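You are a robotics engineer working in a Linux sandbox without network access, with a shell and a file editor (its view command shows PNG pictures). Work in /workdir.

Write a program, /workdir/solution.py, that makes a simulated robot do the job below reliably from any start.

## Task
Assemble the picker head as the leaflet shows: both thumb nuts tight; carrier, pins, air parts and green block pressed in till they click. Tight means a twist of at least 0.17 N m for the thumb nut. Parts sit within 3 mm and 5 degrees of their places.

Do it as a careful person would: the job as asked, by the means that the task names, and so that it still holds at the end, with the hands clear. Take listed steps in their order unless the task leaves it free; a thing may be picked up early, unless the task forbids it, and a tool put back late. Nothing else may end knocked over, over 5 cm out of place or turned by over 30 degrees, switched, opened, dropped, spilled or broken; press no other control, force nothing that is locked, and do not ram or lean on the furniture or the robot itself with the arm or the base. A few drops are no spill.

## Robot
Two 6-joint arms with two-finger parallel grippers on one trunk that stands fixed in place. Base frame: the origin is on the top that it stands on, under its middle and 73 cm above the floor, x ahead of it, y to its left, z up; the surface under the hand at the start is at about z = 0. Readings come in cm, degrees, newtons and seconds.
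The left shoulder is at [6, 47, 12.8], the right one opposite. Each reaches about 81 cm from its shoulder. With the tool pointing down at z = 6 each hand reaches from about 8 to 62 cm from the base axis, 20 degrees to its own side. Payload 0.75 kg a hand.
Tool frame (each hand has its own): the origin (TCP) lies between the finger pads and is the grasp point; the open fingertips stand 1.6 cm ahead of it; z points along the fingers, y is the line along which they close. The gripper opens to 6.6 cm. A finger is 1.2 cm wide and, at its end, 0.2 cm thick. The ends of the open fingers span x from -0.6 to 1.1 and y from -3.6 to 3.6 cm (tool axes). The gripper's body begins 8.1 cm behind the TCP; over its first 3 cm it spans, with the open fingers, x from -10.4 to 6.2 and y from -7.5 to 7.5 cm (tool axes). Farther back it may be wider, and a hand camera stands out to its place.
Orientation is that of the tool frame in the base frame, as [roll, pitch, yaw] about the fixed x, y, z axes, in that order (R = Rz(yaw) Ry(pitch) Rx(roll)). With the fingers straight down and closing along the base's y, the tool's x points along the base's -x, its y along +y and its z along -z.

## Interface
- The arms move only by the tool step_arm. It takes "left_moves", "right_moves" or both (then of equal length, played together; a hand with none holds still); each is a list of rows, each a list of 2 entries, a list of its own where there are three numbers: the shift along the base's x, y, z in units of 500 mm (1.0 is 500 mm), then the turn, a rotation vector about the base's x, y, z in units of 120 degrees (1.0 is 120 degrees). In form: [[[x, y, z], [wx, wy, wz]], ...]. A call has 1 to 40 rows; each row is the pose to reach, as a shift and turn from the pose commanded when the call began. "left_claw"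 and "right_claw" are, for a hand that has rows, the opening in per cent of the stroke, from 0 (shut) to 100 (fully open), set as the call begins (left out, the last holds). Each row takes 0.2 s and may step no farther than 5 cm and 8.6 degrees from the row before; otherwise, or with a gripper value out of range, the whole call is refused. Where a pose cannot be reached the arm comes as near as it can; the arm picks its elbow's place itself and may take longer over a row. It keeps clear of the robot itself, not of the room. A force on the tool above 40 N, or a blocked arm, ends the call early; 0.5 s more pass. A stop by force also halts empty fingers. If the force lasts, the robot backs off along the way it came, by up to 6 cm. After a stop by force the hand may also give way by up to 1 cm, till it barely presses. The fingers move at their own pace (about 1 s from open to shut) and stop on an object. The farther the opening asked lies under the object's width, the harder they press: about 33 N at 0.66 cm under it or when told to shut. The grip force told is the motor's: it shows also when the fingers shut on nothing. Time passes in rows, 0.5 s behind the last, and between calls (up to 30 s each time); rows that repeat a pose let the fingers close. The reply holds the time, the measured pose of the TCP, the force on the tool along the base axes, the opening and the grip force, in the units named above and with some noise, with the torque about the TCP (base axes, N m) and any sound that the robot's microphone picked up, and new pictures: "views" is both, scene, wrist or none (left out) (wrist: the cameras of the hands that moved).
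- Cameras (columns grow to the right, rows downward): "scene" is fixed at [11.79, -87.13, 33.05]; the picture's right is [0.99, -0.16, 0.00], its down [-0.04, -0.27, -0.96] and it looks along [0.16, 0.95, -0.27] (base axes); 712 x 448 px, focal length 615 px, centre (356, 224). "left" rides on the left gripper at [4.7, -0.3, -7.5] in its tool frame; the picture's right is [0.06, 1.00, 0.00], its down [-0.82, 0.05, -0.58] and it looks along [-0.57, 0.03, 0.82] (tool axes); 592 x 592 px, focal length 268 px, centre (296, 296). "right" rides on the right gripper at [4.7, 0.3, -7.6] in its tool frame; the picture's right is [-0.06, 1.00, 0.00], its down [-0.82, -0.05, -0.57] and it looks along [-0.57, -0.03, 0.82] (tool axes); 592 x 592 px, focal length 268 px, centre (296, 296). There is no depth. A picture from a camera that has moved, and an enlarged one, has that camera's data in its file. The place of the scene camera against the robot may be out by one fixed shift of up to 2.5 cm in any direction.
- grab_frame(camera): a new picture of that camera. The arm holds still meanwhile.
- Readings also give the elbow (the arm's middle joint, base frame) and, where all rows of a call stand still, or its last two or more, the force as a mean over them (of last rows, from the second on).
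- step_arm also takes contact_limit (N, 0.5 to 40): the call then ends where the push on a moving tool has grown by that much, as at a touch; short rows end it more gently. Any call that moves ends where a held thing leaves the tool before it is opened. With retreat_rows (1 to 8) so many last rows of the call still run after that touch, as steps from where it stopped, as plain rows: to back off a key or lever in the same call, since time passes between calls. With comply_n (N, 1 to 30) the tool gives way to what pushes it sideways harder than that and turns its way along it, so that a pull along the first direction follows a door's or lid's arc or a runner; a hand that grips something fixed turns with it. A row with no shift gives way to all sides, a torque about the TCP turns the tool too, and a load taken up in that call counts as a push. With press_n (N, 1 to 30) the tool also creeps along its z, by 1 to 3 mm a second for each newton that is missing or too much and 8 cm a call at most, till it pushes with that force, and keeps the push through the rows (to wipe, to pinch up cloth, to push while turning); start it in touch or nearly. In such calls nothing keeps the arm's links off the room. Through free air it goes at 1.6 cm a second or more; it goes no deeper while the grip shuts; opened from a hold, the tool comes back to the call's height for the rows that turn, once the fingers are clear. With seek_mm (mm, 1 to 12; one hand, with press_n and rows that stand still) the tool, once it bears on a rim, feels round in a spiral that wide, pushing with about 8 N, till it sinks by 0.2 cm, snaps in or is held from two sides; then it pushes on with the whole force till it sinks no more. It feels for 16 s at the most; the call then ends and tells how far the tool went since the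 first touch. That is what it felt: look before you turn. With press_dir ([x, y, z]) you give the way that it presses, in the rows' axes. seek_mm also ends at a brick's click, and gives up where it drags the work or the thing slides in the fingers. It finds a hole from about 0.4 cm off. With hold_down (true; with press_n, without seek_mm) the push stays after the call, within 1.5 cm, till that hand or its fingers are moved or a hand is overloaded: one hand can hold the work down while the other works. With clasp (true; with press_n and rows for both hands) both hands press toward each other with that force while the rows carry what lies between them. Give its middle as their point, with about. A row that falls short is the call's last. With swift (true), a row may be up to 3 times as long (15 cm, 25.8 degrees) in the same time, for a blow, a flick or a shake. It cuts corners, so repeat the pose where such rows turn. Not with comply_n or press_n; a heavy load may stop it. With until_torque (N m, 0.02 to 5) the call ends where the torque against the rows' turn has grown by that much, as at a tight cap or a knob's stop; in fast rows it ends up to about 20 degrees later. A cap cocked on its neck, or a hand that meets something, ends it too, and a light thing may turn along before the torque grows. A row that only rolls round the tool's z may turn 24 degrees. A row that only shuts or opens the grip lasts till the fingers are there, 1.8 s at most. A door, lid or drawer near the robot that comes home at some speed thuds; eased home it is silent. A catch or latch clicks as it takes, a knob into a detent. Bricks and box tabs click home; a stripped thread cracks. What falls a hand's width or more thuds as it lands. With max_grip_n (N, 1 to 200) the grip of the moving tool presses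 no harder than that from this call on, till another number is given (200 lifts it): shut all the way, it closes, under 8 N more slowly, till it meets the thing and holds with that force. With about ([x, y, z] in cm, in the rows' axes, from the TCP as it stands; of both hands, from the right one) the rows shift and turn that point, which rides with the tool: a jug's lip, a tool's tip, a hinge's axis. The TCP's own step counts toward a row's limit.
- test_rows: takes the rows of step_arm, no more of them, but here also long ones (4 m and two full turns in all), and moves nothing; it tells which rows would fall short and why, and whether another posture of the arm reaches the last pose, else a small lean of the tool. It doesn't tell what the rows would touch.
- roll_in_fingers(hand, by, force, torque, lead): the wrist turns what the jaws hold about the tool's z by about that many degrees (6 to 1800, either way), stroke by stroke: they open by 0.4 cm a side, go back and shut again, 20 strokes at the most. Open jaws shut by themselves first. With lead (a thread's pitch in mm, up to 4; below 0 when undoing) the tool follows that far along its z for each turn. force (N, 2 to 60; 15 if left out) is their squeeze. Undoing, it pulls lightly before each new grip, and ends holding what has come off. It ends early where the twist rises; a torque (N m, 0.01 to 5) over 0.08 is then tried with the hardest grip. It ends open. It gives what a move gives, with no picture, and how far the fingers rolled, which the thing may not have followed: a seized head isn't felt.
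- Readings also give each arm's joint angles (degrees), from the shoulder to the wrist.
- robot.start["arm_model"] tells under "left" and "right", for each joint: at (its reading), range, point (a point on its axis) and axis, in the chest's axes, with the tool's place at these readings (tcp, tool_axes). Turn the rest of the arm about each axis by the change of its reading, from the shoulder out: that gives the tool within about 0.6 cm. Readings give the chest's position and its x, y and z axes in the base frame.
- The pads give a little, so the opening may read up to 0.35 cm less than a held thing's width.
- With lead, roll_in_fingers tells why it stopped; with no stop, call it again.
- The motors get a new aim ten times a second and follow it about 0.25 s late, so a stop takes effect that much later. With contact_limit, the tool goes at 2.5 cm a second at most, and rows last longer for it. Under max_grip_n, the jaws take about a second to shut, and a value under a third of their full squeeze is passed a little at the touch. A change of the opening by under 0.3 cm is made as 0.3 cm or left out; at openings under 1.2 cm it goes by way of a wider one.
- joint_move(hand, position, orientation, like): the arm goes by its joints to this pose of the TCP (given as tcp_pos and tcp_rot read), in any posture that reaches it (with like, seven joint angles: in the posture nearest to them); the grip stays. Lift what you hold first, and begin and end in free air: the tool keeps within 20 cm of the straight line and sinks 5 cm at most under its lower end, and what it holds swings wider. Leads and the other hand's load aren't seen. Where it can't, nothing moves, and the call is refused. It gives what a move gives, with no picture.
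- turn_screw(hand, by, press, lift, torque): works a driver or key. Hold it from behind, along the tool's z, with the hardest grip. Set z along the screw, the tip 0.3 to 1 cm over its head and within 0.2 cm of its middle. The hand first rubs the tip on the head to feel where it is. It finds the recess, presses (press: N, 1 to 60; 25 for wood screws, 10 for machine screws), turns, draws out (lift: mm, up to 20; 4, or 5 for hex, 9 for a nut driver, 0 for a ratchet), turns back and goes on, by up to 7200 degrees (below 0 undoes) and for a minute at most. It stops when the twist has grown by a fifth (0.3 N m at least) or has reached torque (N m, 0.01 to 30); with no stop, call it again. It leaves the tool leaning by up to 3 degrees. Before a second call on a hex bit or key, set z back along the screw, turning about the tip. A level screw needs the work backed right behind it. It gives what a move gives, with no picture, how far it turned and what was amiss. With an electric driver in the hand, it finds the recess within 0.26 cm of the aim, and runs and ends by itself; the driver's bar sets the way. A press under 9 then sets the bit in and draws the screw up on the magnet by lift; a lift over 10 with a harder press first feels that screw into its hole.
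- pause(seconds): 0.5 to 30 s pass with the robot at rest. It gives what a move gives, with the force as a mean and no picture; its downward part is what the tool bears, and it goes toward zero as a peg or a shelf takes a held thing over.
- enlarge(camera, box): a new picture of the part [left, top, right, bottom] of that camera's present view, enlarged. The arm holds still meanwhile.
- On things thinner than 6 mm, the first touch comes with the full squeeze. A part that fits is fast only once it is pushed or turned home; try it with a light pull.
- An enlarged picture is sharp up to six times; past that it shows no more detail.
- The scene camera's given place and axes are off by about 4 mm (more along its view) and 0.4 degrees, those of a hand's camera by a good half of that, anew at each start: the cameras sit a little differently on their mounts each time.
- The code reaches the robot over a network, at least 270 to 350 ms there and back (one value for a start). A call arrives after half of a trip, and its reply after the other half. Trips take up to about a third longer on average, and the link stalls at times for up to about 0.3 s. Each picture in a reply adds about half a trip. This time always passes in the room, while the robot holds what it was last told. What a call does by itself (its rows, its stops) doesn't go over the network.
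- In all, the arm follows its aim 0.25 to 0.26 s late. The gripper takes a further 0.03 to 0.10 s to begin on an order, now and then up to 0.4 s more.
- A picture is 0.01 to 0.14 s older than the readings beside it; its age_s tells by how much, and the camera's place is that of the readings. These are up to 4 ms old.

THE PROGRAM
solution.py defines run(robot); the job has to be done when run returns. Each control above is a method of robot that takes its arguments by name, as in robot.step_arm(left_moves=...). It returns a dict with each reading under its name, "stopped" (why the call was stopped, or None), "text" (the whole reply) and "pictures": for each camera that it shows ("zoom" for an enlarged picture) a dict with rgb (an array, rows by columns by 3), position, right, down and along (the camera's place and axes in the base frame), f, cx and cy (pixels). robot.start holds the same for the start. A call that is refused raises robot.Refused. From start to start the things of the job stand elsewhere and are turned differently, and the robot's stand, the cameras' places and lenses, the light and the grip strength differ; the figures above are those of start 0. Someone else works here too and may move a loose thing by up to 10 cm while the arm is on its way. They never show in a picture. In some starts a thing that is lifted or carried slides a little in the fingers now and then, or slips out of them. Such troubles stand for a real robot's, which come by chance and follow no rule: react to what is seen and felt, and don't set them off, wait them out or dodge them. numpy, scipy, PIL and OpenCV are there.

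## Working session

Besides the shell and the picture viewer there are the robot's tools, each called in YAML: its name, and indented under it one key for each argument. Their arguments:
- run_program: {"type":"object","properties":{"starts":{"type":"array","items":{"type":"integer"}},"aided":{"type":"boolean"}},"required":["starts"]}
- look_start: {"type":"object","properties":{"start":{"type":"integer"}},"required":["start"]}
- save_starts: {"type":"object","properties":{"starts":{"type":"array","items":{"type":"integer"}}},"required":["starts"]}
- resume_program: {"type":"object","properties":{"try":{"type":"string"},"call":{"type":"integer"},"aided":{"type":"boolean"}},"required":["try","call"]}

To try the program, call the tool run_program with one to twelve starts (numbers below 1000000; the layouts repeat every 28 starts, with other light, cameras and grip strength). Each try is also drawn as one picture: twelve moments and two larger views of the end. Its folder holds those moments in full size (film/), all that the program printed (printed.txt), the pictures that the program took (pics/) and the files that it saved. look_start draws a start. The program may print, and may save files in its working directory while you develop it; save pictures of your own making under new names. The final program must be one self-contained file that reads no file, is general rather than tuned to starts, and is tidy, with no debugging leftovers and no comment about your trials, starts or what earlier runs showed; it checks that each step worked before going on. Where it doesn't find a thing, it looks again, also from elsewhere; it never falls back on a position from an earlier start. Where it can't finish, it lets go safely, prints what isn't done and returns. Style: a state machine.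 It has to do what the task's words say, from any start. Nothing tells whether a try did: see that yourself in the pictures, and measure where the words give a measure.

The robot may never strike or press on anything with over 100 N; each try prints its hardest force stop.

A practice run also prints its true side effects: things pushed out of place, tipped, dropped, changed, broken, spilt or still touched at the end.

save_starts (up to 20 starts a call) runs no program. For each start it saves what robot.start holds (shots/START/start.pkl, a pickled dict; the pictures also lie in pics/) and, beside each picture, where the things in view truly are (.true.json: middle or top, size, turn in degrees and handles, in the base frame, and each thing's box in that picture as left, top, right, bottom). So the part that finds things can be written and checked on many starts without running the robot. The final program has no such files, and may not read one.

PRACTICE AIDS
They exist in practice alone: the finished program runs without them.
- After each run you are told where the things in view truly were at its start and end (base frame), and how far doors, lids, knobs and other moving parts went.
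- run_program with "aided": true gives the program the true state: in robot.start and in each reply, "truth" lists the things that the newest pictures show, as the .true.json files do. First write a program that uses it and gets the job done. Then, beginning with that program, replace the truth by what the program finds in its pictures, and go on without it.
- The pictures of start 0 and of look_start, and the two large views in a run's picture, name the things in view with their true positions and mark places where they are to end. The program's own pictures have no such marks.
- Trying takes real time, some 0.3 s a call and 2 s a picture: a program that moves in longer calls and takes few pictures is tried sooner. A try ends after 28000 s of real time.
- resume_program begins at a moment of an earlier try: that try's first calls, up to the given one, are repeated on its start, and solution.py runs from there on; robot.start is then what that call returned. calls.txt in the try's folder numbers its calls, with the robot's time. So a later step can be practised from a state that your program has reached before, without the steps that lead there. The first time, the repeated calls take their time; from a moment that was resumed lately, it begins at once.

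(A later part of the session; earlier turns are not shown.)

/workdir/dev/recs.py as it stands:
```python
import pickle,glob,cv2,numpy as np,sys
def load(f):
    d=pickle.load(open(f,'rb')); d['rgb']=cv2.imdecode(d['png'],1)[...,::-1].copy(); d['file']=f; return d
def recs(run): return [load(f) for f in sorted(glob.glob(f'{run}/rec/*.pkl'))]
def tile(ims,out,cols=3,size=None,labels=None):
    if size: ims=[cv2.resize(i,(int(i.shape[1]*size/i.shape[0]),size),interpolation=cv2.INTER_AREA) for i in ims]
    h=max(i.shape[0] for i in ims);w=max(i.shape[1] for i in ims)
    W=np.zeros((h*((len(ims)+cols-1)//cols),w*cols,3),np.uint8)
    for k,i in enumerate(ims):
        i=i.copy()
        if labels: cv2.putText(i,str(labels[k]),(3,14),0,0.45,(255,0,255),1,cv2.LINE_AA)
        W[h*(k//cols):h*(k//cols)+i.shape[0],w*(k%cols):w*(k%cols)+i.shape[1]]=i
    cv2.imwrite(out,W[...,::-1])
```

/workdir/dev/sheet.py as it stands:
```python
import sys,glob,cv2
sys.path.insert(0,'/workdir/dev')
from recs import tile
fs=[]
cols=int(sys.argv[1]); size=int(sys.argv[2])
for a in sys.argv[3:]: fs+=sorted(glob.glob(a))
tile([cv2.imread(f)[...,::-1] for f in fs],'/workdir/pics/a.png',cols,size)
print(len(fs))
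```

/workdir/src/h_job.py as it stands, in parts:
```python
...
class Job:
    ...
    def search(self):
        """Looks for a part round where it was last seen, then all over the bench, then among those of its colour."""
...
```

```bash
cd /workdir && grep -n "^def grips_of" -B1 -A26 src/g_plan.py; grep -n "^def hand_points" -B1 -A22 src/c_models.py; grep -n "FINGERTIP =" -B2 -A22 src/c_models.py | head -50; for s in 56 63; do n=$(grep FAILED runs/050_start$s/log.txt | head -1 | awk '{print $1}'); echo == $s; awk -v n=$n '$1>=n-10 && $1<=n+12' runs/050_start$s/log.txt | grep -v "localise\|PLAN\|STEADY" | sed -E 's/ +/ /g; s/\[ /[/g; s/ \]/]/g' | cut -c1-200; done
```

```text
113-@functools.lru_cache(maxsize=None)
114:def grips_of(kind):
115-    """The tool's poses in a part's frame that hold it, one of each set of twins; their widths; which are makeshifts."""
116-    found = []
117-    for index, (closing, width, height, reach) in enumerate([*kind.holds, *kind.makeshifts]):
118-        makeshift = index >= len(kind.holds)
119-        angles = (0, 4, 8, *np.arange(15, 181, 7.5), 38, 41, 49, 52)
120-        if makeshift:
121-            angles = range(0, 1 if closing[2] and not kind.fold else 180, 15)
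122-        for angle in angles:
123-            ahead = turn(closing, angle) @ (EX if closing[2] else -EZ)
124-            for y in (closing, -closing):
125-                axes = np.array([cross(y, ahead), y, ahead]).T
126-                tip = FINGERTIP * (kind is not NUT, 1, 1)
127-                grip = pose(EZ * (height - kind.height / 2) + reach * ahead - axes @ tip, axes)
128-                points = apply(grip, hand_points(width)[0])
129-                if min(s.gap(points).min() for s in kind.shape.solids) > -0.13:
130-                    found.append((grip, width, makeshift))
131-    return [np.array(column) for column in zip(*found)]
132-
133-
134-def screw_stroke(arm, seat):
135-    """The tool's poses, 6 degrees apart, along the longest clockwise stroke that the arm can give a nut at its seat."""
136-    best = (-np.inf, None)
137-    _, _, height, reach = NUT.holds[0]
138-    for tilt in (0, -5, 5, -9, 9, -13, 13):
139-        axes = tool_down(0, tilt)
140-        grip = pose(EZ * (height - NUT.height / 2) + axes @ EZ * (reach - FINGERTIP[2]), axes)
169-@functools.lru_cache(maxsize=None)
170:def hand_points(opening):
171-    """Points on the gripper's surface, each with the room that it should be given."""
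172-    slabs = finger_slabs(opening)
173-    points = [slab_points(wedge, 0.5, (0, 0.06, 0.13, 0.2, 0.28, 0.37)) for wedge in slabs[::2]]
174-    points += [slab_points(wedge, 0.9, (0.48, 0.6, 0.73, 0.86, 0.99)) for wedge in slabs[::2]]
175-    points = np.vstack(points + [slab_points(slab, 1.4) for slab in slabs[1::2] + body_slabs()])
176-    return points, np.interp(-points[:, 2], (-1.6, 0, 4, 9), (0.03, 0.12, 0.4, 0.8))
177-
178-
179-def finger_outline(opening):
180-    """The fingers' edges as the hand's camera sees them."""
181-    s = Shape(0.08)
182-    far_tip, near_tip = np.array([-0.157, -0.02, 1.608]), np.array([0.816, -0.02, 1.608])
183-    lines = ((far_tip, np.array([-1.86, 0.463, -3.0])), (far_tip, near_tip),
184-             (near_tip + (0, 0.2, 0), np.array([0.816 + 0.48, 1.385, -0.93])))
185-    for side in (1, -1):
186-        for ends in lines:
187-            a, b = ((end + (0, opening / 2, 0)) * (1, side, 1) for end in ends)
188-            s.line(a + 0.04 * (b - a), b - 0.1 * (b - a), -EZ, -EZ, weight=1 if ends is not lines[1] else 3)
189-    return s
19-    (6.0, -21.5, 2.6, 12.4, RACK_TOP), (-2.0, -21.5, 4.0, 13.15, RACK_TOP), (0, 0, 11.14, 19.92, FLANGE_TOP),
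20-    (*MAT_MIDDLE, *MAT_SIZE, MAT_TOP + 0.03), (0, 0, np.inf, np.inf, 0)]
21:FINGERTIP = np.array([0.33, 0.0, 1.6])
22-
23-
24-def flange_shape():
25-    s = Shape(0.25).block(11.14, 19.92, MAT_TOP + 0.05, FLANGE_TOP, 0.45)
26-    for side, colour in ((1, BLUE), (-1, WARM)):
27-        stud = [(FLANGE_TOP, 0.3), (STUD_TOP - 0.1, 0.3), (STUD_TOP, 0.2)]
28-        s.lathe(stud, at=(0, side * STUD_Y), sides=16, creases=[2])
29-        port = (PORT[0], side * PORT[1])
30-        s.mark(circle(1.3), FLANGE_TOP, port, weight=2).mark(circle(0.915), FLANGE_TOP, port, weight=2)
31-        s.mark(circle(0.54), FLANGE_TOP, port, weight=2).cap(circle(1.1, 12) + port, FLANGE_TOP, [1], colour)
32-    s.hole(oblong(3.1, 2.5, 0.1), oblong(3.4, 2.8, 0.25), FLANGE_TOP, 0.15, POCKET, weight=2)
33-    return s.hole(oblong(2.66, 1.06, 0.1), oblong(2.9, 1.3, 0.22), FLANGE_TOP, 0.12, (POCKET[0], -POCKET[1]), weight=2)
34-
35-
36-def bench_shape():
37-    s = flange_shape().block(*MAT_SIZE, 0, MAT_TOP + 0.03, 0.4, at=MAT_MIDDLE)
38-    s.mark(oblong(25.95, 61.0, 0.4), MAT_TOP + 0.05, MAT_MIDDLE)
39-    s.block(4.0, 13.15, MAT_TOP + 0.05, 2.17, 0.25, at=(-2.0, -21.5))
40-    s.mark(circle(0.48), 2.17, (-2.0, -16.5)).mark(circle(0.48), 2.17, (-2.0, -21.0))
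41-    s.mark(oblong(3.0, 1.28, 0.1), 2.17, (-2.0, -26.0))
42-    return s.block(2.6, 12.4, MAT_TOP + 0.05, 2.17, 0.25, at=(6.0, -21.5))
43-
== 56
 379 821s recognise thumb nut [5.71 -13.21 1.61] z[-0.01 -0. 1.] x[0.99 0.13 0.01] TRUE-est [-0. 0. -0.] tilt 0 yaw -136.0 cpu 0.8
 379 821s agree thumb nut 0.88
 379 821s leg thumb nut right cost 0.0 final 1 pick [5.7 -13.21 2.66] z[0.01 0. -1.] x[-0.61 0.79 -0.] open 4.0 place [0. -4.5 11.25] z[0. 0. -1.] x[0. 1. 0.] cpu 0.0
 379 821s GRASP thumb nut 
 380 824s grip 3.97 -> 4.03 0.0
 381 827s slide r [5.7 -13.21 4.66] err [-0.01 0.12 -0.02 0.19 -0.06 -0.02] F [3. 3. -1.] 
 382 829s slide r [5.7 -13.21 3.36] err [0.05 0.01 -0.03 -0.16 0.16 -0.12] F [4. 3. -0.] 
 383 831s slide r [5.7 -13.21 2.66] err [0.01 -0.03 0.14 0.02 0.05 -0.18] F [-7. -7. -2.] 
 384 833s slide r [5.7 -13.21 2.66] err [-0.16 0.04 -0.01 -0.06 0.12 -0.19] F [4. 4. -1.] 
 385 835s slide r [5.7 -13.21 2.66] err [-0.05 -0.04 0.01 -0.08 0.2 0.12] F [2. 2. -0.] 
 386 837s grip 0.00 -> 0.00 24.2
 386 837s FAILED 1 Trouble('the fingers missed it') -> recover
 386 837s RECOVER thumb nut 
 388 840s grip 0.80 -> 0.80 0.1
 389 842s slide r [5.73 -13.26 8.15] err [-0. -0.02 0.23 0.17 -0.1 -0.03] F [-7. -7. -4.] 
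 389 842s SEARCH thumb nut 
 392 849s agree thumb nut 0.64
 392 849s agree thumb nut 0.47
 392 849s agree thumb nut 0.40
 392 849s agree thumb nut 0.46
 395 854s recognise thumb nut [-1.82 -13.11 1.61] z[0. 0. 1.] x[1. -0.06 -0.] TRUE-est [0. 0. -0.] tilt 0 yaw -136.0 cpu 0.6
 395 854s agree thumb nut 0.81
 395 854s agree thumb nut 0.72
 395 854s leg thumb nut right cost 0.2 final 1 pick [-1.81 -13.11 2.66] z[-0. -0. -1.] x[0.06 1. -0.] open 4.0 place [0. -4.5 11.25] z[0. 0. -1.] x[0. 1. 0.] cpu 0.1
 395 854s APPROACH thumb nut 
 398 860s recognise thumb nut [-1.82 -13.11 1.62] z[0.01 -0. 1.] x[1. 0. -0.01] TRUE-est [0. 0. -0.] tilt 0 yaw -136.0 cpu 0.7
 398 860s agree thumb nut 0.81
 398 860s leg thumb nut right cost 0.0 final 1 pick [-1.81 -13.11 2.67] z[-0.01 0. -1.] x[-0. 1. 0.] open 4.0 place [0. -4.5 11.25] z[0. 0. -1.] x[0. 1. 0.] cpu 0.0
 398 860s GRASP thumb nut 
== 63
 296 656s seated 0.80 miss [0.03 0.02 -0.06 0.16 0.33 0.19] TRUE-est [0. 0. 0.] tilt 0 yaw 90.0 cpu 0.2
 296 656s CHOOSE cylinder block 11:31
 296 656s leg spring left cost 0.2 final 1 pick [-28.49 18.08 2.83] z[0. 0. -1.] x[-0.93 -0.36 -0.] open 3.8 place [0. -0.33 9.9] z[0. 0. -1.] x[0. 1. 0.] cpu 0.0
 296 656s APPROACH spring 
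 299 662s recognise spring [-28.8 17.92 1.08] z[-0. 0. 1.] x[0.99 0.11 -0.] TRUE-est [-0.1 -0. 0.] tilt 0 yaw 2.0 cpu 0.6
 299 662s agree spring 0.94
 299 662s leg spring left cost 0.0 final 1 pick [-28.49 18.05 2.83] z[0. -0. -1.] x[-0.93 -0.37 0.] open 3.8 place [0. -0.33 9.9] z[0. 0. -1.] x[0. 1. 0.] cpu 0.0
 299 662s GRASP spring 
 300 666s grip 3.77 -> 3.78 0.1
 301 668s slide l [-28.49 18.05 4.83] err [0.03 0.14 -0.25 0.69 -0.08 -0.01] F [1. 2. -4.] 
 302 670s slide l [-28.49 18.05 3.53] err [0.01 0. -0.15 0.32 0.14 -0.16] F [-2. -6. -0.] 
 303 672s slide l [-28.49 18.05 2.83] err [-0.01 0.17 -0.15 0.32 -0.15 -0.18] F [-0. 4. -4.] 
 304 674s slide l [-28.49 18.05 2.83] err [-0.04 0.04 -0. -0.1 0.12 0.12] F [-2. 2. -1.] 
 305 676s grip 0.00 -> 0.00 23.7
 305 676s FAILED 1 Trouble('the fingers missed it') -> recover
 305 676s RECOVER spring 
 307 679s grip 0.80 -> 0.80 0.1
 308 682s slide l [-28.52 18.04 8.36] err [0.04 -0.07 0.05 -0.27 -0.04 -0.19] F [0. 2. -3.] 
 308 682s SEARCH spring 
 311 690s agree spring 0.90
 311 690s agree spring 0.90
 311 690s sightings spring 0.90[-20. 16.4 1.5] 0.90[-20. 16.4 1.5] cpu 1
 314 696s recognise spring [-19.61 16.44 1.06] z[-0. -0. 1.] x[0.96 0.27 0.] TRUE-est [-0.1 -0. 0.] tilt 0 yaw 2.0 cpu 0.7
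 314 696s agree spring 0.90
 314 696s agree spring 0.89
 314 696s leg spring left cost 0.1 final 1 pick [-19.46 16.72 2.81] z[0. 0. -1.] x[-0.49 -0.87 -0.] open 3.8 place [0. -0.33 9.9] z[0. 0. -1.] x[0. 1. 0.] cpu 0.0
 314 696s APPROACH spring 
 317 701s recognise spring [-19.62 16.42 1.07] z[0.01 0. 1.] x[0.97 0.23 -0.01] TRUE-est [-0.1 -0. 0.] tilt 0 yaw 2.0 cpu 0.7
 317 701s agree spring 0.94
 317 701s leg spring left cost 0.0 final 1 pick [-19.43 16.7 2.82] z[-0.01 -0. -1.] x[-0.52 -0.85 0.01] open 3.8 place [0. -0.33 9.9] z[0. 0. -1.] x[0. 1. 0.] cpu 0.0
 317 701s GRASP spring 
```

```bash
cd /workdir && f() { awk -v a=$2 -v b=$3 '$1>=a && $1<=b' runs/050_start$1/log.txt | grep -v "localise\|PLAN\|STEADY\|$4" | sed -E 's/ +/ /g; s/\[ /[/g; s/ \]/]/g' | cut -c1-170; }; grep -h "FAILED\|passed its limit" runs/050_start{56,58,59,66,67,68}/log.txt | cut -c1-110; n=$(grep FAILED runs/050_start67/log.txt | head -1 | awk '{print $1}'); f 67 $((n-20)) $((n+62)) "grip \|agree\|APPROACH\|GRASP\|CARRY"
```

```text
 112  290s    ! step_arm stopped in row 4 (left hand): the force on the tool passed its limit at 40 N (the rea
 386  837s FAILED 1 Trouble('the fingers missed it') -> recover
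 259  588s FAILED 1 'it is not where it was' -> search
 393  843s FAILED 1 'it sits badly' -> steady
 187  441s FAILED 1 Trouble('it does not click') -> recover
 759 1898s FAILED 1 Trouble('it does not click') -> recover
 361  766s FAILED 1 'it sits badly' -> steady
 397  823s FAILED 2 'it sits badly' -> steady
 433  880s FAILED 3 'it sits badly' -> steady
 466  931s FAILED 4 'it sits badly' -> steady
 332  730s FAILED 1 Trouble('it does not go in') -> recover
 341 737s slide l [0.01 0.51 13.51] err [0.08 -0.07 0.01 -0.07 -0.12 0.24] F [4. -3. -2.] TRUE-est [0.02 -0.03 0.04] tilt 0 yaw 90.0
 342 738s slide l [0.01 0.51 13.51] err [0.08 -0.09 -0.01 -0.17 -0.22 0.25] F [10. -12. 3.] TRUE-est [0.02 -0.01 -0.04] tilt 0 yaw 90.0
 343 740s slide l [-0.04 0.57 13.52] err [-0.01 0.07 -0. 0.13 -0.03 0.22] F [-11. 9. -7.] TRUE-est [0.05 -0.03 0.04] tilt 0 yaw 90.0
 344 742s slide l [0.01 0.51 13.51] err [-0.01 0.01 -0.02 0.14 0.08 0.01] F [-10. 11. -7.] TRUE-est [0.01 -0.02 -0.02] tilt 0 yaw 90.0
 345 745s slide l [0.01 0.51 12.66] err [-0.01 -0.06 0.03 -0.17 -0.11 0.18] F [16. -17. 1.] TRUE-est [0. -0.04 -0.03] tilt 0 yaw 90.0
 346 746s slide l [0.01 0.51 12.56] err [0.02 -0.01 -0.41 0.24 0.17 0.23] F [-9. 9. -2.] TRUE-est [-0.02 0. 0.02] tilt 1 yaw 90.0
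 348 746s held 0.76 change [0.03 -0. -0.01 0.06 -0.11 -0.01] cpu 0.2
 348 746s miss [0.01 -0.03 2.81 0.37 0.13 0.25] TRUE-est [-0.01 0.03 -0.01] tilt 1 yaw 90.0
 349 750s slide l [0.01 0.55 10.85] err [0.03 -0.05 0.59 -0.34 -0.43 -0.14] F [15. -17. 3.] TRUE-est [0.06 -0.05 0.] tilt 0 yaw 90.0
 350 752s push 5 miss [-0.06 0.08 1.22 0.58 0.43 0.03] F [-10. 11. -3.] TRUE-est [-0.04 0.02 -0.02] tilt 1 yaw 90.0
 352 752s held 0.76 change [-0.03 0. 0.02 0.06 -0.08 -0.02] cpu 0.1
 352 752s miss [-0.08 0.1 1.18 0.69 0.38 0.08] TRUE-est [-0.02 0. 0.02] tilt 1 yaw 90.0
 353 756s slide l [0.01 0.52 9.67] err [0.02 -0.05 0.3 -0.33 -0.08 0.09] F [16. -18. 1.] TRUE-est [0.07 -0.04 0.] tilt 0 yaw 90.0
 353 756s RELEASE end plate 
 356 761s slide l [0.04 0.47 15.45] err [0. 0.06 -0.09 0.1 0.1 0.07] F [-8. 9. -7.] 
 356 761s VERIFY end plate 
 358 761s seated 0.73 miss [0.05 -0.08 0.53 0.46 0.87 0.01] TRUE-est [0.1 -0.1 0.6] tilt 0 yaw 90.0 cpu 0.2
 361 766s seated 0.69 miss [0.05 -0.08 0.57 -0.18 -0.05 0.14] TRUE-est [0.1 -0.1 0.6] tilt 0 yaw 90.0 cpu 0.5
 361 766s FAILED 1 'it sits badly' -> steady
 361 766s leg end plate left cost 0.7 final 1 pick [0.05 0.5 9.85] z[0. -0.26 -0.97] x[0. -0.97 0.26] open 6.6 place [0. 0.58 9.68] z[-0. -0.26 -0.97] x[-0. -0.97 0.26] c
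 364 771s recognise end plate [0.03 -0.07 8.77] z[0.01 0.04 1.] x[1. 0. -0.01] TRUE-est [0.1 -0. 0.2] tilt 0 yaw 90.0 cpu 0.5
 364 771s leg end plate left cost 0.5 final 1 pick [0.04 0.63 9.91] z[-0.01 -0.3 -0.95] x[0.01 -0.95 0.3] open 6.6 place [0. 0.66 9.97] z[-0. -0.26 -0.97] x[-0. -0.97 0.2
 366 777s slide l [0.04 0.63 11.91] err [-0.01 -0.06 0.07 -0.15 -0.29 -0.05] F [2. -2. 1.] 
 367 779s slide l [0.04 0.63 10.61] err [-0.01 0.03 -0.27 0.06 0.19 -0.07] F [4. -3. -2.] 
 368 781s slide l [0.04 0.63 9.91] err [-0.05 -0.02 -0.26 0.04 0.08 0.43] F [-3. 2. -3.] 
 369 783s slide l [0.04 0.63 9.91] err [0.08 0.01 0.03 -0.05 -0.09 -0.1] F [2. -2. 0.] 
 371 787s slide l [0.06 0.67 14.95] err [0.05 -0.07 0.12 -0.26 -0.12 0.07] F [1. -2. -1.] TRUE-est [0. 0.04 0.28] tilt 0 yaw 90.0
 374 789s held 0.76 change [0.06 0.01 -0.23 0.25 -2.21 0.11] cpu 0.2
 374 789s miss [-0.07 -0.02 6.82 2.27 -0.1 0.03] TRUE-est [0.07 0.02 -0.02] tilt 2 yaw 90.0
 374 789s ALIGN end plate 
 375 793s slide l [0.02 0.72 14.02] err [-0.1 0.04 -0.07 0.16 -0.02 0.12] F [-8. 6. -7.] TRUE-est [0. -0.04 -0.03] tilt 0 yaw 90.0
 377 793s held 0.79 change [0. -0. -0.01 0.22 0.01 0.09] cpu 0.3
 377 793s miss [-0.11 0.03 4.6 0.09 -0.18 0.11] TRUE-est [0.01 -0.03 0.] tilt 0 yaw 90.0
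 377 793s INSERT end plate 
 378 796s slide l [0.02 0.72 13.56] err [0.01 0.01 0. 0.21 0.2 -0.02] F [-7. 6. -6.] TRUE-est [-0.01 -0.01 -0.05] tilt 0 yaw 90.0
 379 799s slide l [0.02 0.72 12.71] err [0.05 -0.08 0.39 -0.3 0.02 0.2] F [13. -12. 1.] TRUE-est [0.05 -0.01 -0.1] tilt 0 yaw 90.0
 380 800s slide l [0.02 0.72 12.61] err [0.09 -0.03 -0.21 0.1 0.01 -0.12] F [-2. 2. 1.] TRUE-est [0.01 0.03 -0.08] tilt 0 yaw 90.0
 382 800s held 0.77 change [0. -0. 0. 0.01 -0.02 -0.03] cpu 0.2
 382 800s miss [0.1 -0.04 2.92 0.15 -0. -0.1] TRUE-est [-0. 0.04 -0.02] tilt 0 yaw 90.0
 383 804s slide l [0.02 0.73 10.91] err [0.21 -0.16 0.59 -0.57 -0.36 0.26] F [8. -6. 14.] TRUE-est [-0.02 -0.03 0.01] tilt 0 yaw 90.0
 384 806s push 5 miss [0.2 -0.16 2.09 -0.57 -0.27 0.23] F [2. -1. 9.] TRUE-est [0. -0.04 0.01] tilt 0 yaw 90.0
 385 808s slide l [0.02 0.73 11.8] err [0.04 -0.06 -0. -0.06 -0.09 -0.2] F [0. -1. -8.] TRUE-est [-0.04 -0.04 0.01] tilt 0 yaw 90.0
 386 810s slide l [0.02 0.73 10.91] err [0.05 -0.06 -0. -0.16 0.01 0.12] F [2. -1. 5.] TRUE-est [0.05 -0.04 -0.] tilt 0 yaw 90.0
 388 810s held 0.73 change [0. -0. 0.01 0.11 -0.21 0.06] cpu 0.2
 388 810s miss [0.05 -0.07 1.49 0.1 -0.11 0.14] TRUE-est [0.05 -0.03 0.01] tilt 0 yaw 90.0
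 389 813s slide l [0.02 0.74 9.71] err [0.04 -0.08 0.27 -0.11 0.1 0.03] F [5. -4. 13.] TRUE-est [0.06 -0.02 0.03] tilt 0 yaw 90.0
 389 813s RELEASE end plate 
 392 818s slide l [0.07 0.66 15.52] err [0.01 0.04 0.24 -0.18 -0.22 -0.07] F [-8. 8. -5.] 
 392 818s VERIFY end plate 
 394 818s seated 0.74 miss [0.04 -0.08 0.52 0.27 1.06 0.04] TRUE-est [0.1 -0.1 0.6] tilt 1 yaw 90.0 cpu 0.3
 397 823s seated 0.77 miss [0.05 -0.08 0.58 0.03 0.92 0.03] TRUE-est [0.1 -0.1 0.6] tilt 1 yaw 90.0 cpu 0.6
 397 823s FAILED 2 'it sits badly' -> steady
 397 823s leg end plate left cost 0.7 final 1 pick [0.07 0.5 9.86] z[-0.02 -0.26 -0.97] x[0. -0.97 0.26] open 6.6 place [0. 0.58 9.68] z[-0. -0.26 -0.97] x[-0. -0.97 0.26
 400 828s recognise end plate [0.05 -0.09 8.95] z[0.02 0. 1.] x[1. 0. -0.02] TRUE-est [0. -0. 0.1] tilt 1 yaw 90.0 cpu 0.7
 400 828s leg end plate left cost 0.5 final 1 pick [0.07 0.49 9.83] z[-0.01 -0.26 -0.97] x[0. -0.97 0.26] open 6.6 place [0. 0.58 9.68] z[-0. -0.26 -0.97] x[-0. -0.97 0.2
 402 834s slide l [0.07 0.49 11.83] err [0.03 -0.16 0.05 -0.2 -0.01 -0.06] F [6. -7. 2.] 
 403 836s slide l [0.07 0.49 11.83] err [0.06 -0.05 -0.07 -0.1 0.09 0.01] F [11. -10. 3.] 
 404 838s slide l [0.07 0.49 10.53] err [-0.02 0.11 -0.31 0.3 0.28 -0.11] F [-2. 1. -3.] 
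 405 840s slide l [0.07 0.49 10.53] err [-0.03 0.01 -0.04 0.1 0.19 -0.18] F [4. -4. -0.] 
 406 842s slide l [0.07 0.49 9.83] err [0.04 -0.01 0.02 -0.02 -0.01 0.24] F [9. -9. 3.] 
 408 846s slide l [0.06 0.51 14.59] err [-0.03 0.03 0.02 0.13 0.16 0.09] F [-7. 7. -7.] TRUE-est [-0.01 -0.04 0.08] tilt 1 yaw 90.0
 411 848s held 0.76 change [-0.01 0.01 -0.05 0.35 0.1 0.28] cpu 0.2
 411 848s miss [-0.12 -0.17 6.63 -0.15 -0.31 -0.36] TRUE-est [0.02 -0.03 -0.03] tilt 0 yaw 90.0
 411 848s ALIGN end plate 
 412 852s slide l [0.02 0.57 13.85] err [-0.07 0.11 -0.06 0.15 0.25 0.27] F [-6. 6. -5.] TRUE-est [-0.03 -0.01 -0.04] tilt 0 yaw 90.0
 414 852s held 0.76 change [0. 0. 0. 0.09 0.02 0.04] cpu 0.2
 414 852s miss [-0.07 0.09 4.53 0.11 0.13 0.28] TRUE-est [0.07 0.01 -0.03] tilt 0 yaw 90.0
 414 852s INSERT end plate 
 415 855s slide l [-0.09 0.46 13.4] err [-0.08 0.09 0.08 0.2 -0.06 -0.08] F [-8. 8. -6.] TRUE-est [-0.01 0.03 -0.03] tilt 0 yaw 90.0
 416 857s slide l [-0.09 0.46 13.4] err [-0.1 -0.05 0.18 -0.2 0.05 -0.01] F [5. -4. 0.] TRUE-est [-0. -0.03 -0.03] tilt 0 yaw 90.0
 417 859s slide l [-0.09 0.46 13.4] err [0.01 0.01 0.06 -0. -0.15 0.14] F [6. -6. 2.] TRUE-est [-0.01 0.01 -0.01] tilt 0 yaw 90.0
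 418 861s slide l [-0.09 0.46 12.55] err [-0.02 -0.03 0.15 -0.01 -0.05 0.27] F [2. -2. 4.] TRUE-est [0.02 -0.05 -0.05] tilt 0 yaw 90.0
 419 863s slide l [0.02 0.58 12.45] err [-0.02 -0.02 0.06 0. 0.15 0.21] F [-2. 2. 2.] TRUE-est [0.02 0.02 -0.06] tilt 0 yaw 90.0
 421 863s held 0.75 change [-0. 0. -0. 0.13 0.03 0.02] cpu 0.2
 421 863s miss [-0.02 0. 3.25 -0.01 0.01 0.19] TRUE-est [0.02 -0. -0.05] tilt 0 yaw 90.0
 422 866s slide l [0.02 0.57 10.74] err [0.01 -0.01 0.16 -0.03 -0.07 0.24] F [2. -2. 4.] TRUE-est [-0.02 -0.09 0.04] tilt 0 yaw 90.0
```

```bash
cd /workdir && f() { awk -v a=$2 -v b=$3 '$1>=a && $1<=b' runs/050_start$1/log.txt | grep -v "localise\|PLAN\|STEADY\|$4" | sed -E 's/ +/ /g; s/\[ /[/g; s/ \]/]/g' | cut -c1-170; }; f 67 423 500 "grip \|agree\|APPROACH\|GRASP\|CARRY\|held\|leg\|slide l \[.* 1[1-5]\.\|ALIGN\|INSERT\|VERIFY"; echo; f 58 380 430 "grip \|agree\|APPROACH\|GRASP\|CARRY\|held\|leg\|slide . \[.* 1[1-5]\.\|ALIGN\|INSERT\|VERIFY"; grep -h "seated" runs/050_start67/log.txt | sed -n 7p; python dev/sheet.py 4 380 $(ls runs/050_start67/dbg/* | grep -E "/0(32.|33.|358|361|364|49.)_" | head -8)
```

```text
 424 866s miss [0.01 -0.04 1.64 0.13 -0.05 0.23] TRUE-est [-0.01 0.04 -0.04] tilt 0 yaw 90.0
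 425 870s slide l [0.02 0.59 9.55] err [0.03 -0.07 0.28 0.02 -0.03 0.08] F [4. -3. 9.] TRUE-est [-0.03 -0.03 0.02] tilt 0 yaw 90.0
 425 870s RELEASE end plate 
 430 875s seated 0.72 miss [0.03 -0.09 0.51 0.65 0.81 0.14] TRUE-est [0. -0.1 0.6] tilt 0 yaw 90.0 cpu 0.2
 433 880s seated 0.75 miss [0.04 -0.09 0.58 0.03 0.76 0.14] TRUE-est [0. -0.1 0.6] tilt 0 yaw 90.0 cpu 0.4
 433 880s FAILED 3 'it sits badly' -> steady
 436 885s recognise end plate [0.04 -0.09 8.95] z[0.01 0. 1.] x[1. 0. -0.01] TRUE-est [-0. -0. 0.] tilt 0 yaw 90.0 cpu 0.6
 440 894s slide l [0.05 0.49 10.53] err [-0.03 -0. 0.24 0.05 0.08 -0.2] F [-2. 2. -1.] 
 441 896s slide l [0.05 0.49 9.83] err [0.07 -0.06 0.04 0.04 -0.02 0.09] F [8. -10. 3.] 
 446 903s miss [0.04 0.11 6.74 0.02 -0.65 -0.24] TRUE-est [-0.04 -0.01 -0.04] tilt 0 yaw 90.0
 449 906s miss [-0.01 0.03 4.43 0.25 0.39 0.21] TRUE-est [0.01 -0.13 -0.03] tilt 0 yaw 90.0
 454 914s miss [-0.02 0.01 3.56 -0.29 -0.28 0.14] TRUE-est [0.02 -0.01 -0.06] tilt 0 yaw 90.0
 455 918s slide l [0.02 0.44 10.67] err [-0.04 0.01 0.14 0.1 -0.1 0.39] F [2. -2. 4.] TRUE-est [0.04 -0.02 -0.04] tilt 0 yaw 90.0
 457 918s miss [-0.04 0.01 1.6 0.22 -0.27 0.37] TRUE-est [0.04 -0.01 0.] tilt 0 yaw 90.0
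 458 921s slide l [0.02 0.45 9.48] err [-0.03 -0.09 0.29 0.02 -0.06 0.27] F [-0. -0. 5.] TRUE-est [0.02 -0.01 0.01] tilt 0 yaw 90.0
 458 921s RELEASE end plate 
 463 926s seated 0.71 miss [-0.02 -0.09 0.53 0.73 -0.05 0.17] TRUE-est [0. -0.1 0.6] tilt 0 yaw 90.0 cpu 0.3
 466 931s seated 0.75 miss [-0.01 -0.1 0.59 0.17 -0.08 0.19] TRUE-est [0. -0.1 0.6] tilt 0 yaw 90.0 cpu 0.4
 466 931s FAILED 4 'it sits badly' -> steady
 469 936s recognise end plate [-0.01 -0.09 8.95] z[0. 0. 1.] x[1. 0. -0.] TRUE-est [0. -0. 0.] tilt 0 yaw 90.0 cpu 0.7
 472 944s slide l [-0.01 0.49 10.53] err [-0.05 0.12 0.14 0.12 0.01 0.02] F [-6. 5. -4.] 
 473 946s slide l [-0.01 0.49 9.83] err [-0.08 0.03 0.21 -0.19 0.02 -0.02] F [-0. -1. -1.] 
 474 948s slide l [-0.01 0.49 9.83] err [-0.04 0.05 -0.05 0.01 0.11 -0.05] F [1. -2. -0.] 
 479 954s miss [0.04 0.03 6.83 0.01 -0.48 -0.17] TRUE-est [-0.04 -0.03 -0.03] tilt 1 yaw 90.0
 482 958s miss [0.1 -0.07 4.64 0.09 0.06 -0.12] TRUE-est [0. -0.03 -0.04] tilt 0 yaw 90.0
 488 967s miss [-0.11 0.04 2.82 0.27 0.11 0.01] TRUE-est [0.01 -0.04 -0.02] tilt 0 yaw 90.0
 489 970s slide l [0.01 0.59 10.71] err [-0.08 -0.03 -0.2 0.26 0.31 -0.01] F [2. -2. 4.] TRUE-est [-0.02 0.03 -0.] tilt 1 yaw 90.0
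 491 970s miss [-0.09 -0.03 1.26 0.4 -0.08 0.09] TRUE-est [-0.01 0.03 -0.06] tilt 1 yaw 90.0
 492 974s RELEASE end plate 
 497 979s seated 0.71 miss [-0.03 -0.01 -0.05 0.53 -2.16 0.48] TRUE-est [0. 0. 0.] tilt 0 yaw 90.0 cpu 0.2
 497 979s CHOOSE end plate 11:35

 381 827s miss [-0.09 -0.04 3.26 0.04 0.14 -0.01] TRUE-est [-0.01 -0.06 0.04] tilt 0 yaw 90.0
 382 830s slide l [0. 0.62 10.82] err [0. -0.04 0.13 -0.16 0.04 -0.02] F [1. -2. 4.] TRUE-est [0.1 0.04 -0.03] tilt 0 yaw 90.0
 384 830s miss [0.06 -0.02 1.57 0.05 -0.17 0.04] TRUE-est [0.04 0.02 0.03] tilt 0 yaw 90.0
 385 833s slide l [0.01 0.63 9.64] err [0.05 -0.07 0.24 -0.15 0.03 0.] F [2. -2. 7.] TRUE-est [-0.05 -0.02 0.06] tilt 0 yaw 90.0
 385 833s RELEASE end plate 
 390 839s seated 0.75 miss [0.05 -0.09 0.52 0.45 2.03 -0.09] TRUE-est [0.1 -0.1 0.6] tilt 1 yaw 90.0 cpu 0.3
 393 843s seated 0.76 miss [0.05 -0.08 0.56 -0.19 1.71 -0.05] TRUE-est [0.1 -0.1 0.6] tilt 1 yaw 90.0 cpu 1.0
 393 843s FAILED 1 'it sits badly' -> steady
 397 857s recognise end plate [0.05 -0.08 8.92] z[0.02 0.01 1.] x[1. -0. -0.02] TRUE-est [0.1 -0. 0.1] tilt 1 yaw 90.0 cpu 0.9
 400 865s slide r [0.07 -0.64 10.5] err [-0.05 -0.04 0.11 0.04 -0.13 -0.12] F [9. 10. 4.] 
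 401 867s slide r [0.07 -0.64 9.8] err [-0.07 -0.11 0.18 0.14 0.06 -0.02] F [-10. -10. -5.] 
 402 869s slide r [0.07 -0.64 9.8] err [-0.06 0.02 0.35 0.13 -0.33 0.07] F [-10. -10. -4.] 
 403 871s slide r [0.07 -0.64 9.8] err [-0.03 0.07 0.38 0.14 -0.24 -0.11] F [-2. -2. -1.] 
 408 877s miss [-0.06 0.37 6.76 1.06 0.2 0.5] TRUE-est [0.06 0.03 0.04] tilt 1 yaw 90.0
 411 880s miss [0.03 0.12 4.71 0.44 0.2 0.] TRUE-est [-0.03 -0.02 -0.01] tilt 0 yaw 90.0
 418 891s miss [-0.05 0.01 3.28 0.07 0.21 -0.04] TRUE-est [0.05 -0.01 0.02] tilt 0 yaw 90.0
 421 894s miss [-0.02 0. 1.36 -0.15 0.08 -0.37] TRUE-est [0.02 -0. 0.04] tilt 0 yaw 90.0
 422 897s slide r [-0.01 -0.42 9.98] err [-0.04 0.05 0.32 0.13 -0.12 -0.14] F [2. 3. 5.] TRUE-est [0.04 -0.06 0.08] tilt 0 yaw 90.0
 422 897s RELEASE end plate 
 427 903s seated 0.77 miss [-0.02 0.03 -0.1 -0.27 0.52 -0.15] TRUE-est [0. 0. 0.] tilt 0 yaw 90.0 cpu 0.3
 427 903s CHOOSE end plate 11:39
 430 908s recognise thumb nut [-7.82 -13.02 1.61] z[0.01 -0.01 1.] x[1. 0. -0.01] TRUE-est [0. 0. -0.] tilt 0 yaw 159.0 cpu 0.9
 322  696s   seated 0.83 miss [ 0.05 -0.05 -0.07  0.2  -0.02 -0.  ] TRUE-est [ 0.  0. -0.] tilt 0 yaw -126.0 cpu 0.1
8
```

View /workdir/pics/a.png

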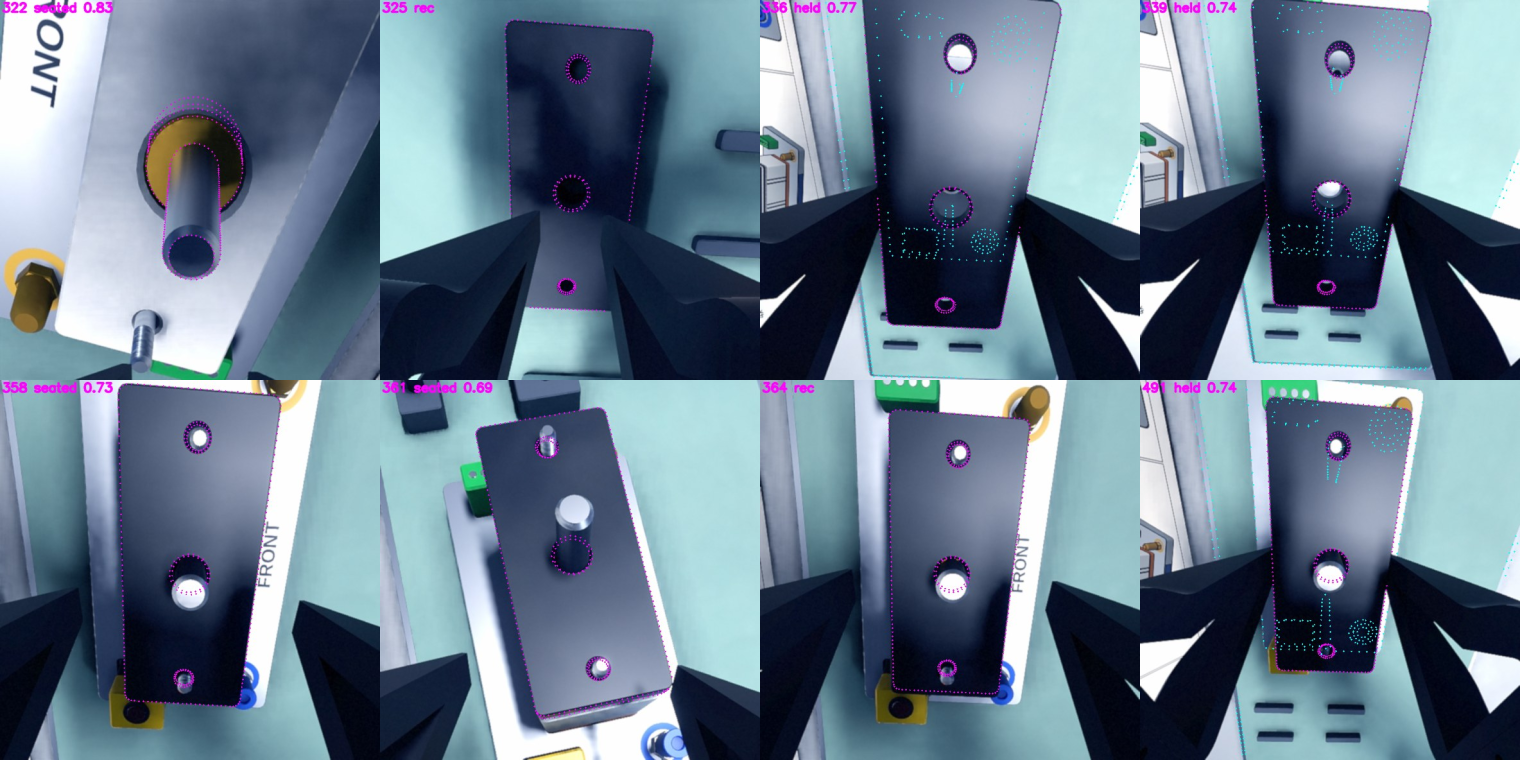

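```bash
cd /workdir && cat > /tmp/ep.py <<'E'
import glob,re,sys
want=sys.argv[1]
for d in sorted(glob.glob('runs/04[3456]_*')+glob.glob('runs/05*')):
    try: L=open(d+'/log.txt').read().split('\n')
    except: continue
    for i,l in enumerate(L):
        if 'RELEASE '+want in l:
            prev=[x for x in L[max(0,i-4):i] if 'slide' in x or 'push' in x][-2:]
            s=[x for x in L[i:i+14] if 'seated' in x][:1]
            def short(x):
                m=re.search(r'(slide (.) \[.*?\] err|push 5 miss) \[(.*?)\] F \[(.*?)\]',x)
                if not m: return x[:30]
                v=m[3].split(); return '%s %s %s %s F%s'%(m[2] or 'P',*v[:3],m[4].split()[2])
            t=re.search(r'TRUE-est (\[.*?\])',s[0])[1] if s and 'TRUE' in s[0] else ''
            print(d[5:8],d[14:],l[:4],' | '.join(map(short,prev[-1:])),re.sub(' +',' ',t))
E
python /tmp/ep.py "end plate" | paste - - | cut -c1-150
```

```text
043 1  391 l 0.03 0.03 -0.15 F4. [0. 0. 0.]	044 0  387 l 0.03 -0.01 0.05 F3. [0. 0. 0.]
044 10  568 l 0.04 -0.01 -0.01 F12. [0. 0. 0.]	044 2  380 l 0.01 -0.09 0.21 F7. [ 0. -0.1 0. ]
044 4  427 l -0.02 0.05 -0.11 F4. [0. 0.1 0. ]	044 5  420 l -0.03 -0.03 0.23 F0. [0.1 0. 0. ]
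044 6  391 l 0.02 -0.07 -0.06 F4. [0. 0. 0.]	044 7  538 l -0.04 -0.03 0.02 F4. [0. 0. 0.]
044 8  372 l 0.1 -0.04 0.27 F8. [0. 0. 0.]	044 9  505 l -0.07 -0.06 0.21 F6. [0. 0. 0.]
045 11  359 l 0.03 0.02 0.19 F2. [0. 0. 0.]	045 12  442 l 0.06 -0.03 0.17 F7. [0. 0. 0.]
045 13  538 l 0.01 -0.03 0.15 F5. [0. 0. 0.]	045 14  433 l -0.03 0.04 -0.07 F4. [0. 0.1 0. ]
045 15  375 l 0.04 0.02 0.17 F4. [0. 0. 0.]	045 16  443 l 0.04 0.06 -0.14 F6. [0.1 0. 0. ]
045 17  427 l -0.01 0.02 -0.09 F5. [0. 0. 0.]	045 3  356 l 0.03 -0.01 0.24 F10. [ 0. -0.1 0.6]
045 7  402 l 0.04 -0.02 -0.12 F0. [0. 0. 0.]	045 9  433 l 0.04 -0.03 0.06 F5. [0. 0. 0.]
046 29  405 l 0.01 -0.03 0.04 F-5. [0. 0. 0.]	046 30  692 l 0.05 -0.06 0.25 F6. [0. 0. 0.]
046 32  402 l -0.06 0.01 0.14 F1. [-0.1 0. 0. ]	046 33  421 l 0.01 -0.03 0.02 F1. [ 0. -0.1 0. ]
046 34  441 l -0.03 0.02 0.05 F-3. [0. 0. 0.]	046 36  337 l 0.02 0.06 0. F4. [0. 0.1 0. ]
046 41  397 l 0.01 0.01 -0.12 F7. [0. 0. 0.]	046 44  398 r -0.04 -0.05 0.13 F-1. [0. 0. 0.]
050 56  370 l 0.06 0.03 0.06 F3. [0.1 0. 0. ]	050 58  385 l 0.05 -0.07 0.24 F7. [ 0.1 -0.1 0.6]
050 58  422 r -0.04 0.05 0.32 F5. [0. 0. 0.]	050 59  402 l 0.05 -0.05 0.24 F13. [0. 0. 0.]
050 63  393 l 0.03 0.03 0.03 F4. [0.1 0.1 0. ]	050 65  443 l -0.03 0.02 0. F5. [0. 0.1 0. ]
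050 66  441 l -0.02 0.1 0.11 F10. [0. 0.1 0. ]	050 67  353 l 0.02 -0.05 0.3 F1. [ 0.1 -0.1 0.6]
050 67  389 l 0.04 -0.08 0.27 F13. [ 0.1 -0.1 0.6]	050 67  425 l 0.03 -0.07 0.28 F9. [ 0. -0.1 0.6]
050 67  458 l -0.03 -0.09 0.29 F5. [ 0. -0.1 0.6]	050 67  492 l -0.05 -0.08 0.29 F11. [0. 0. 0.]
050 68  444 l 0. -0.03 0.16 F4. [0. 0. 0.]	
```

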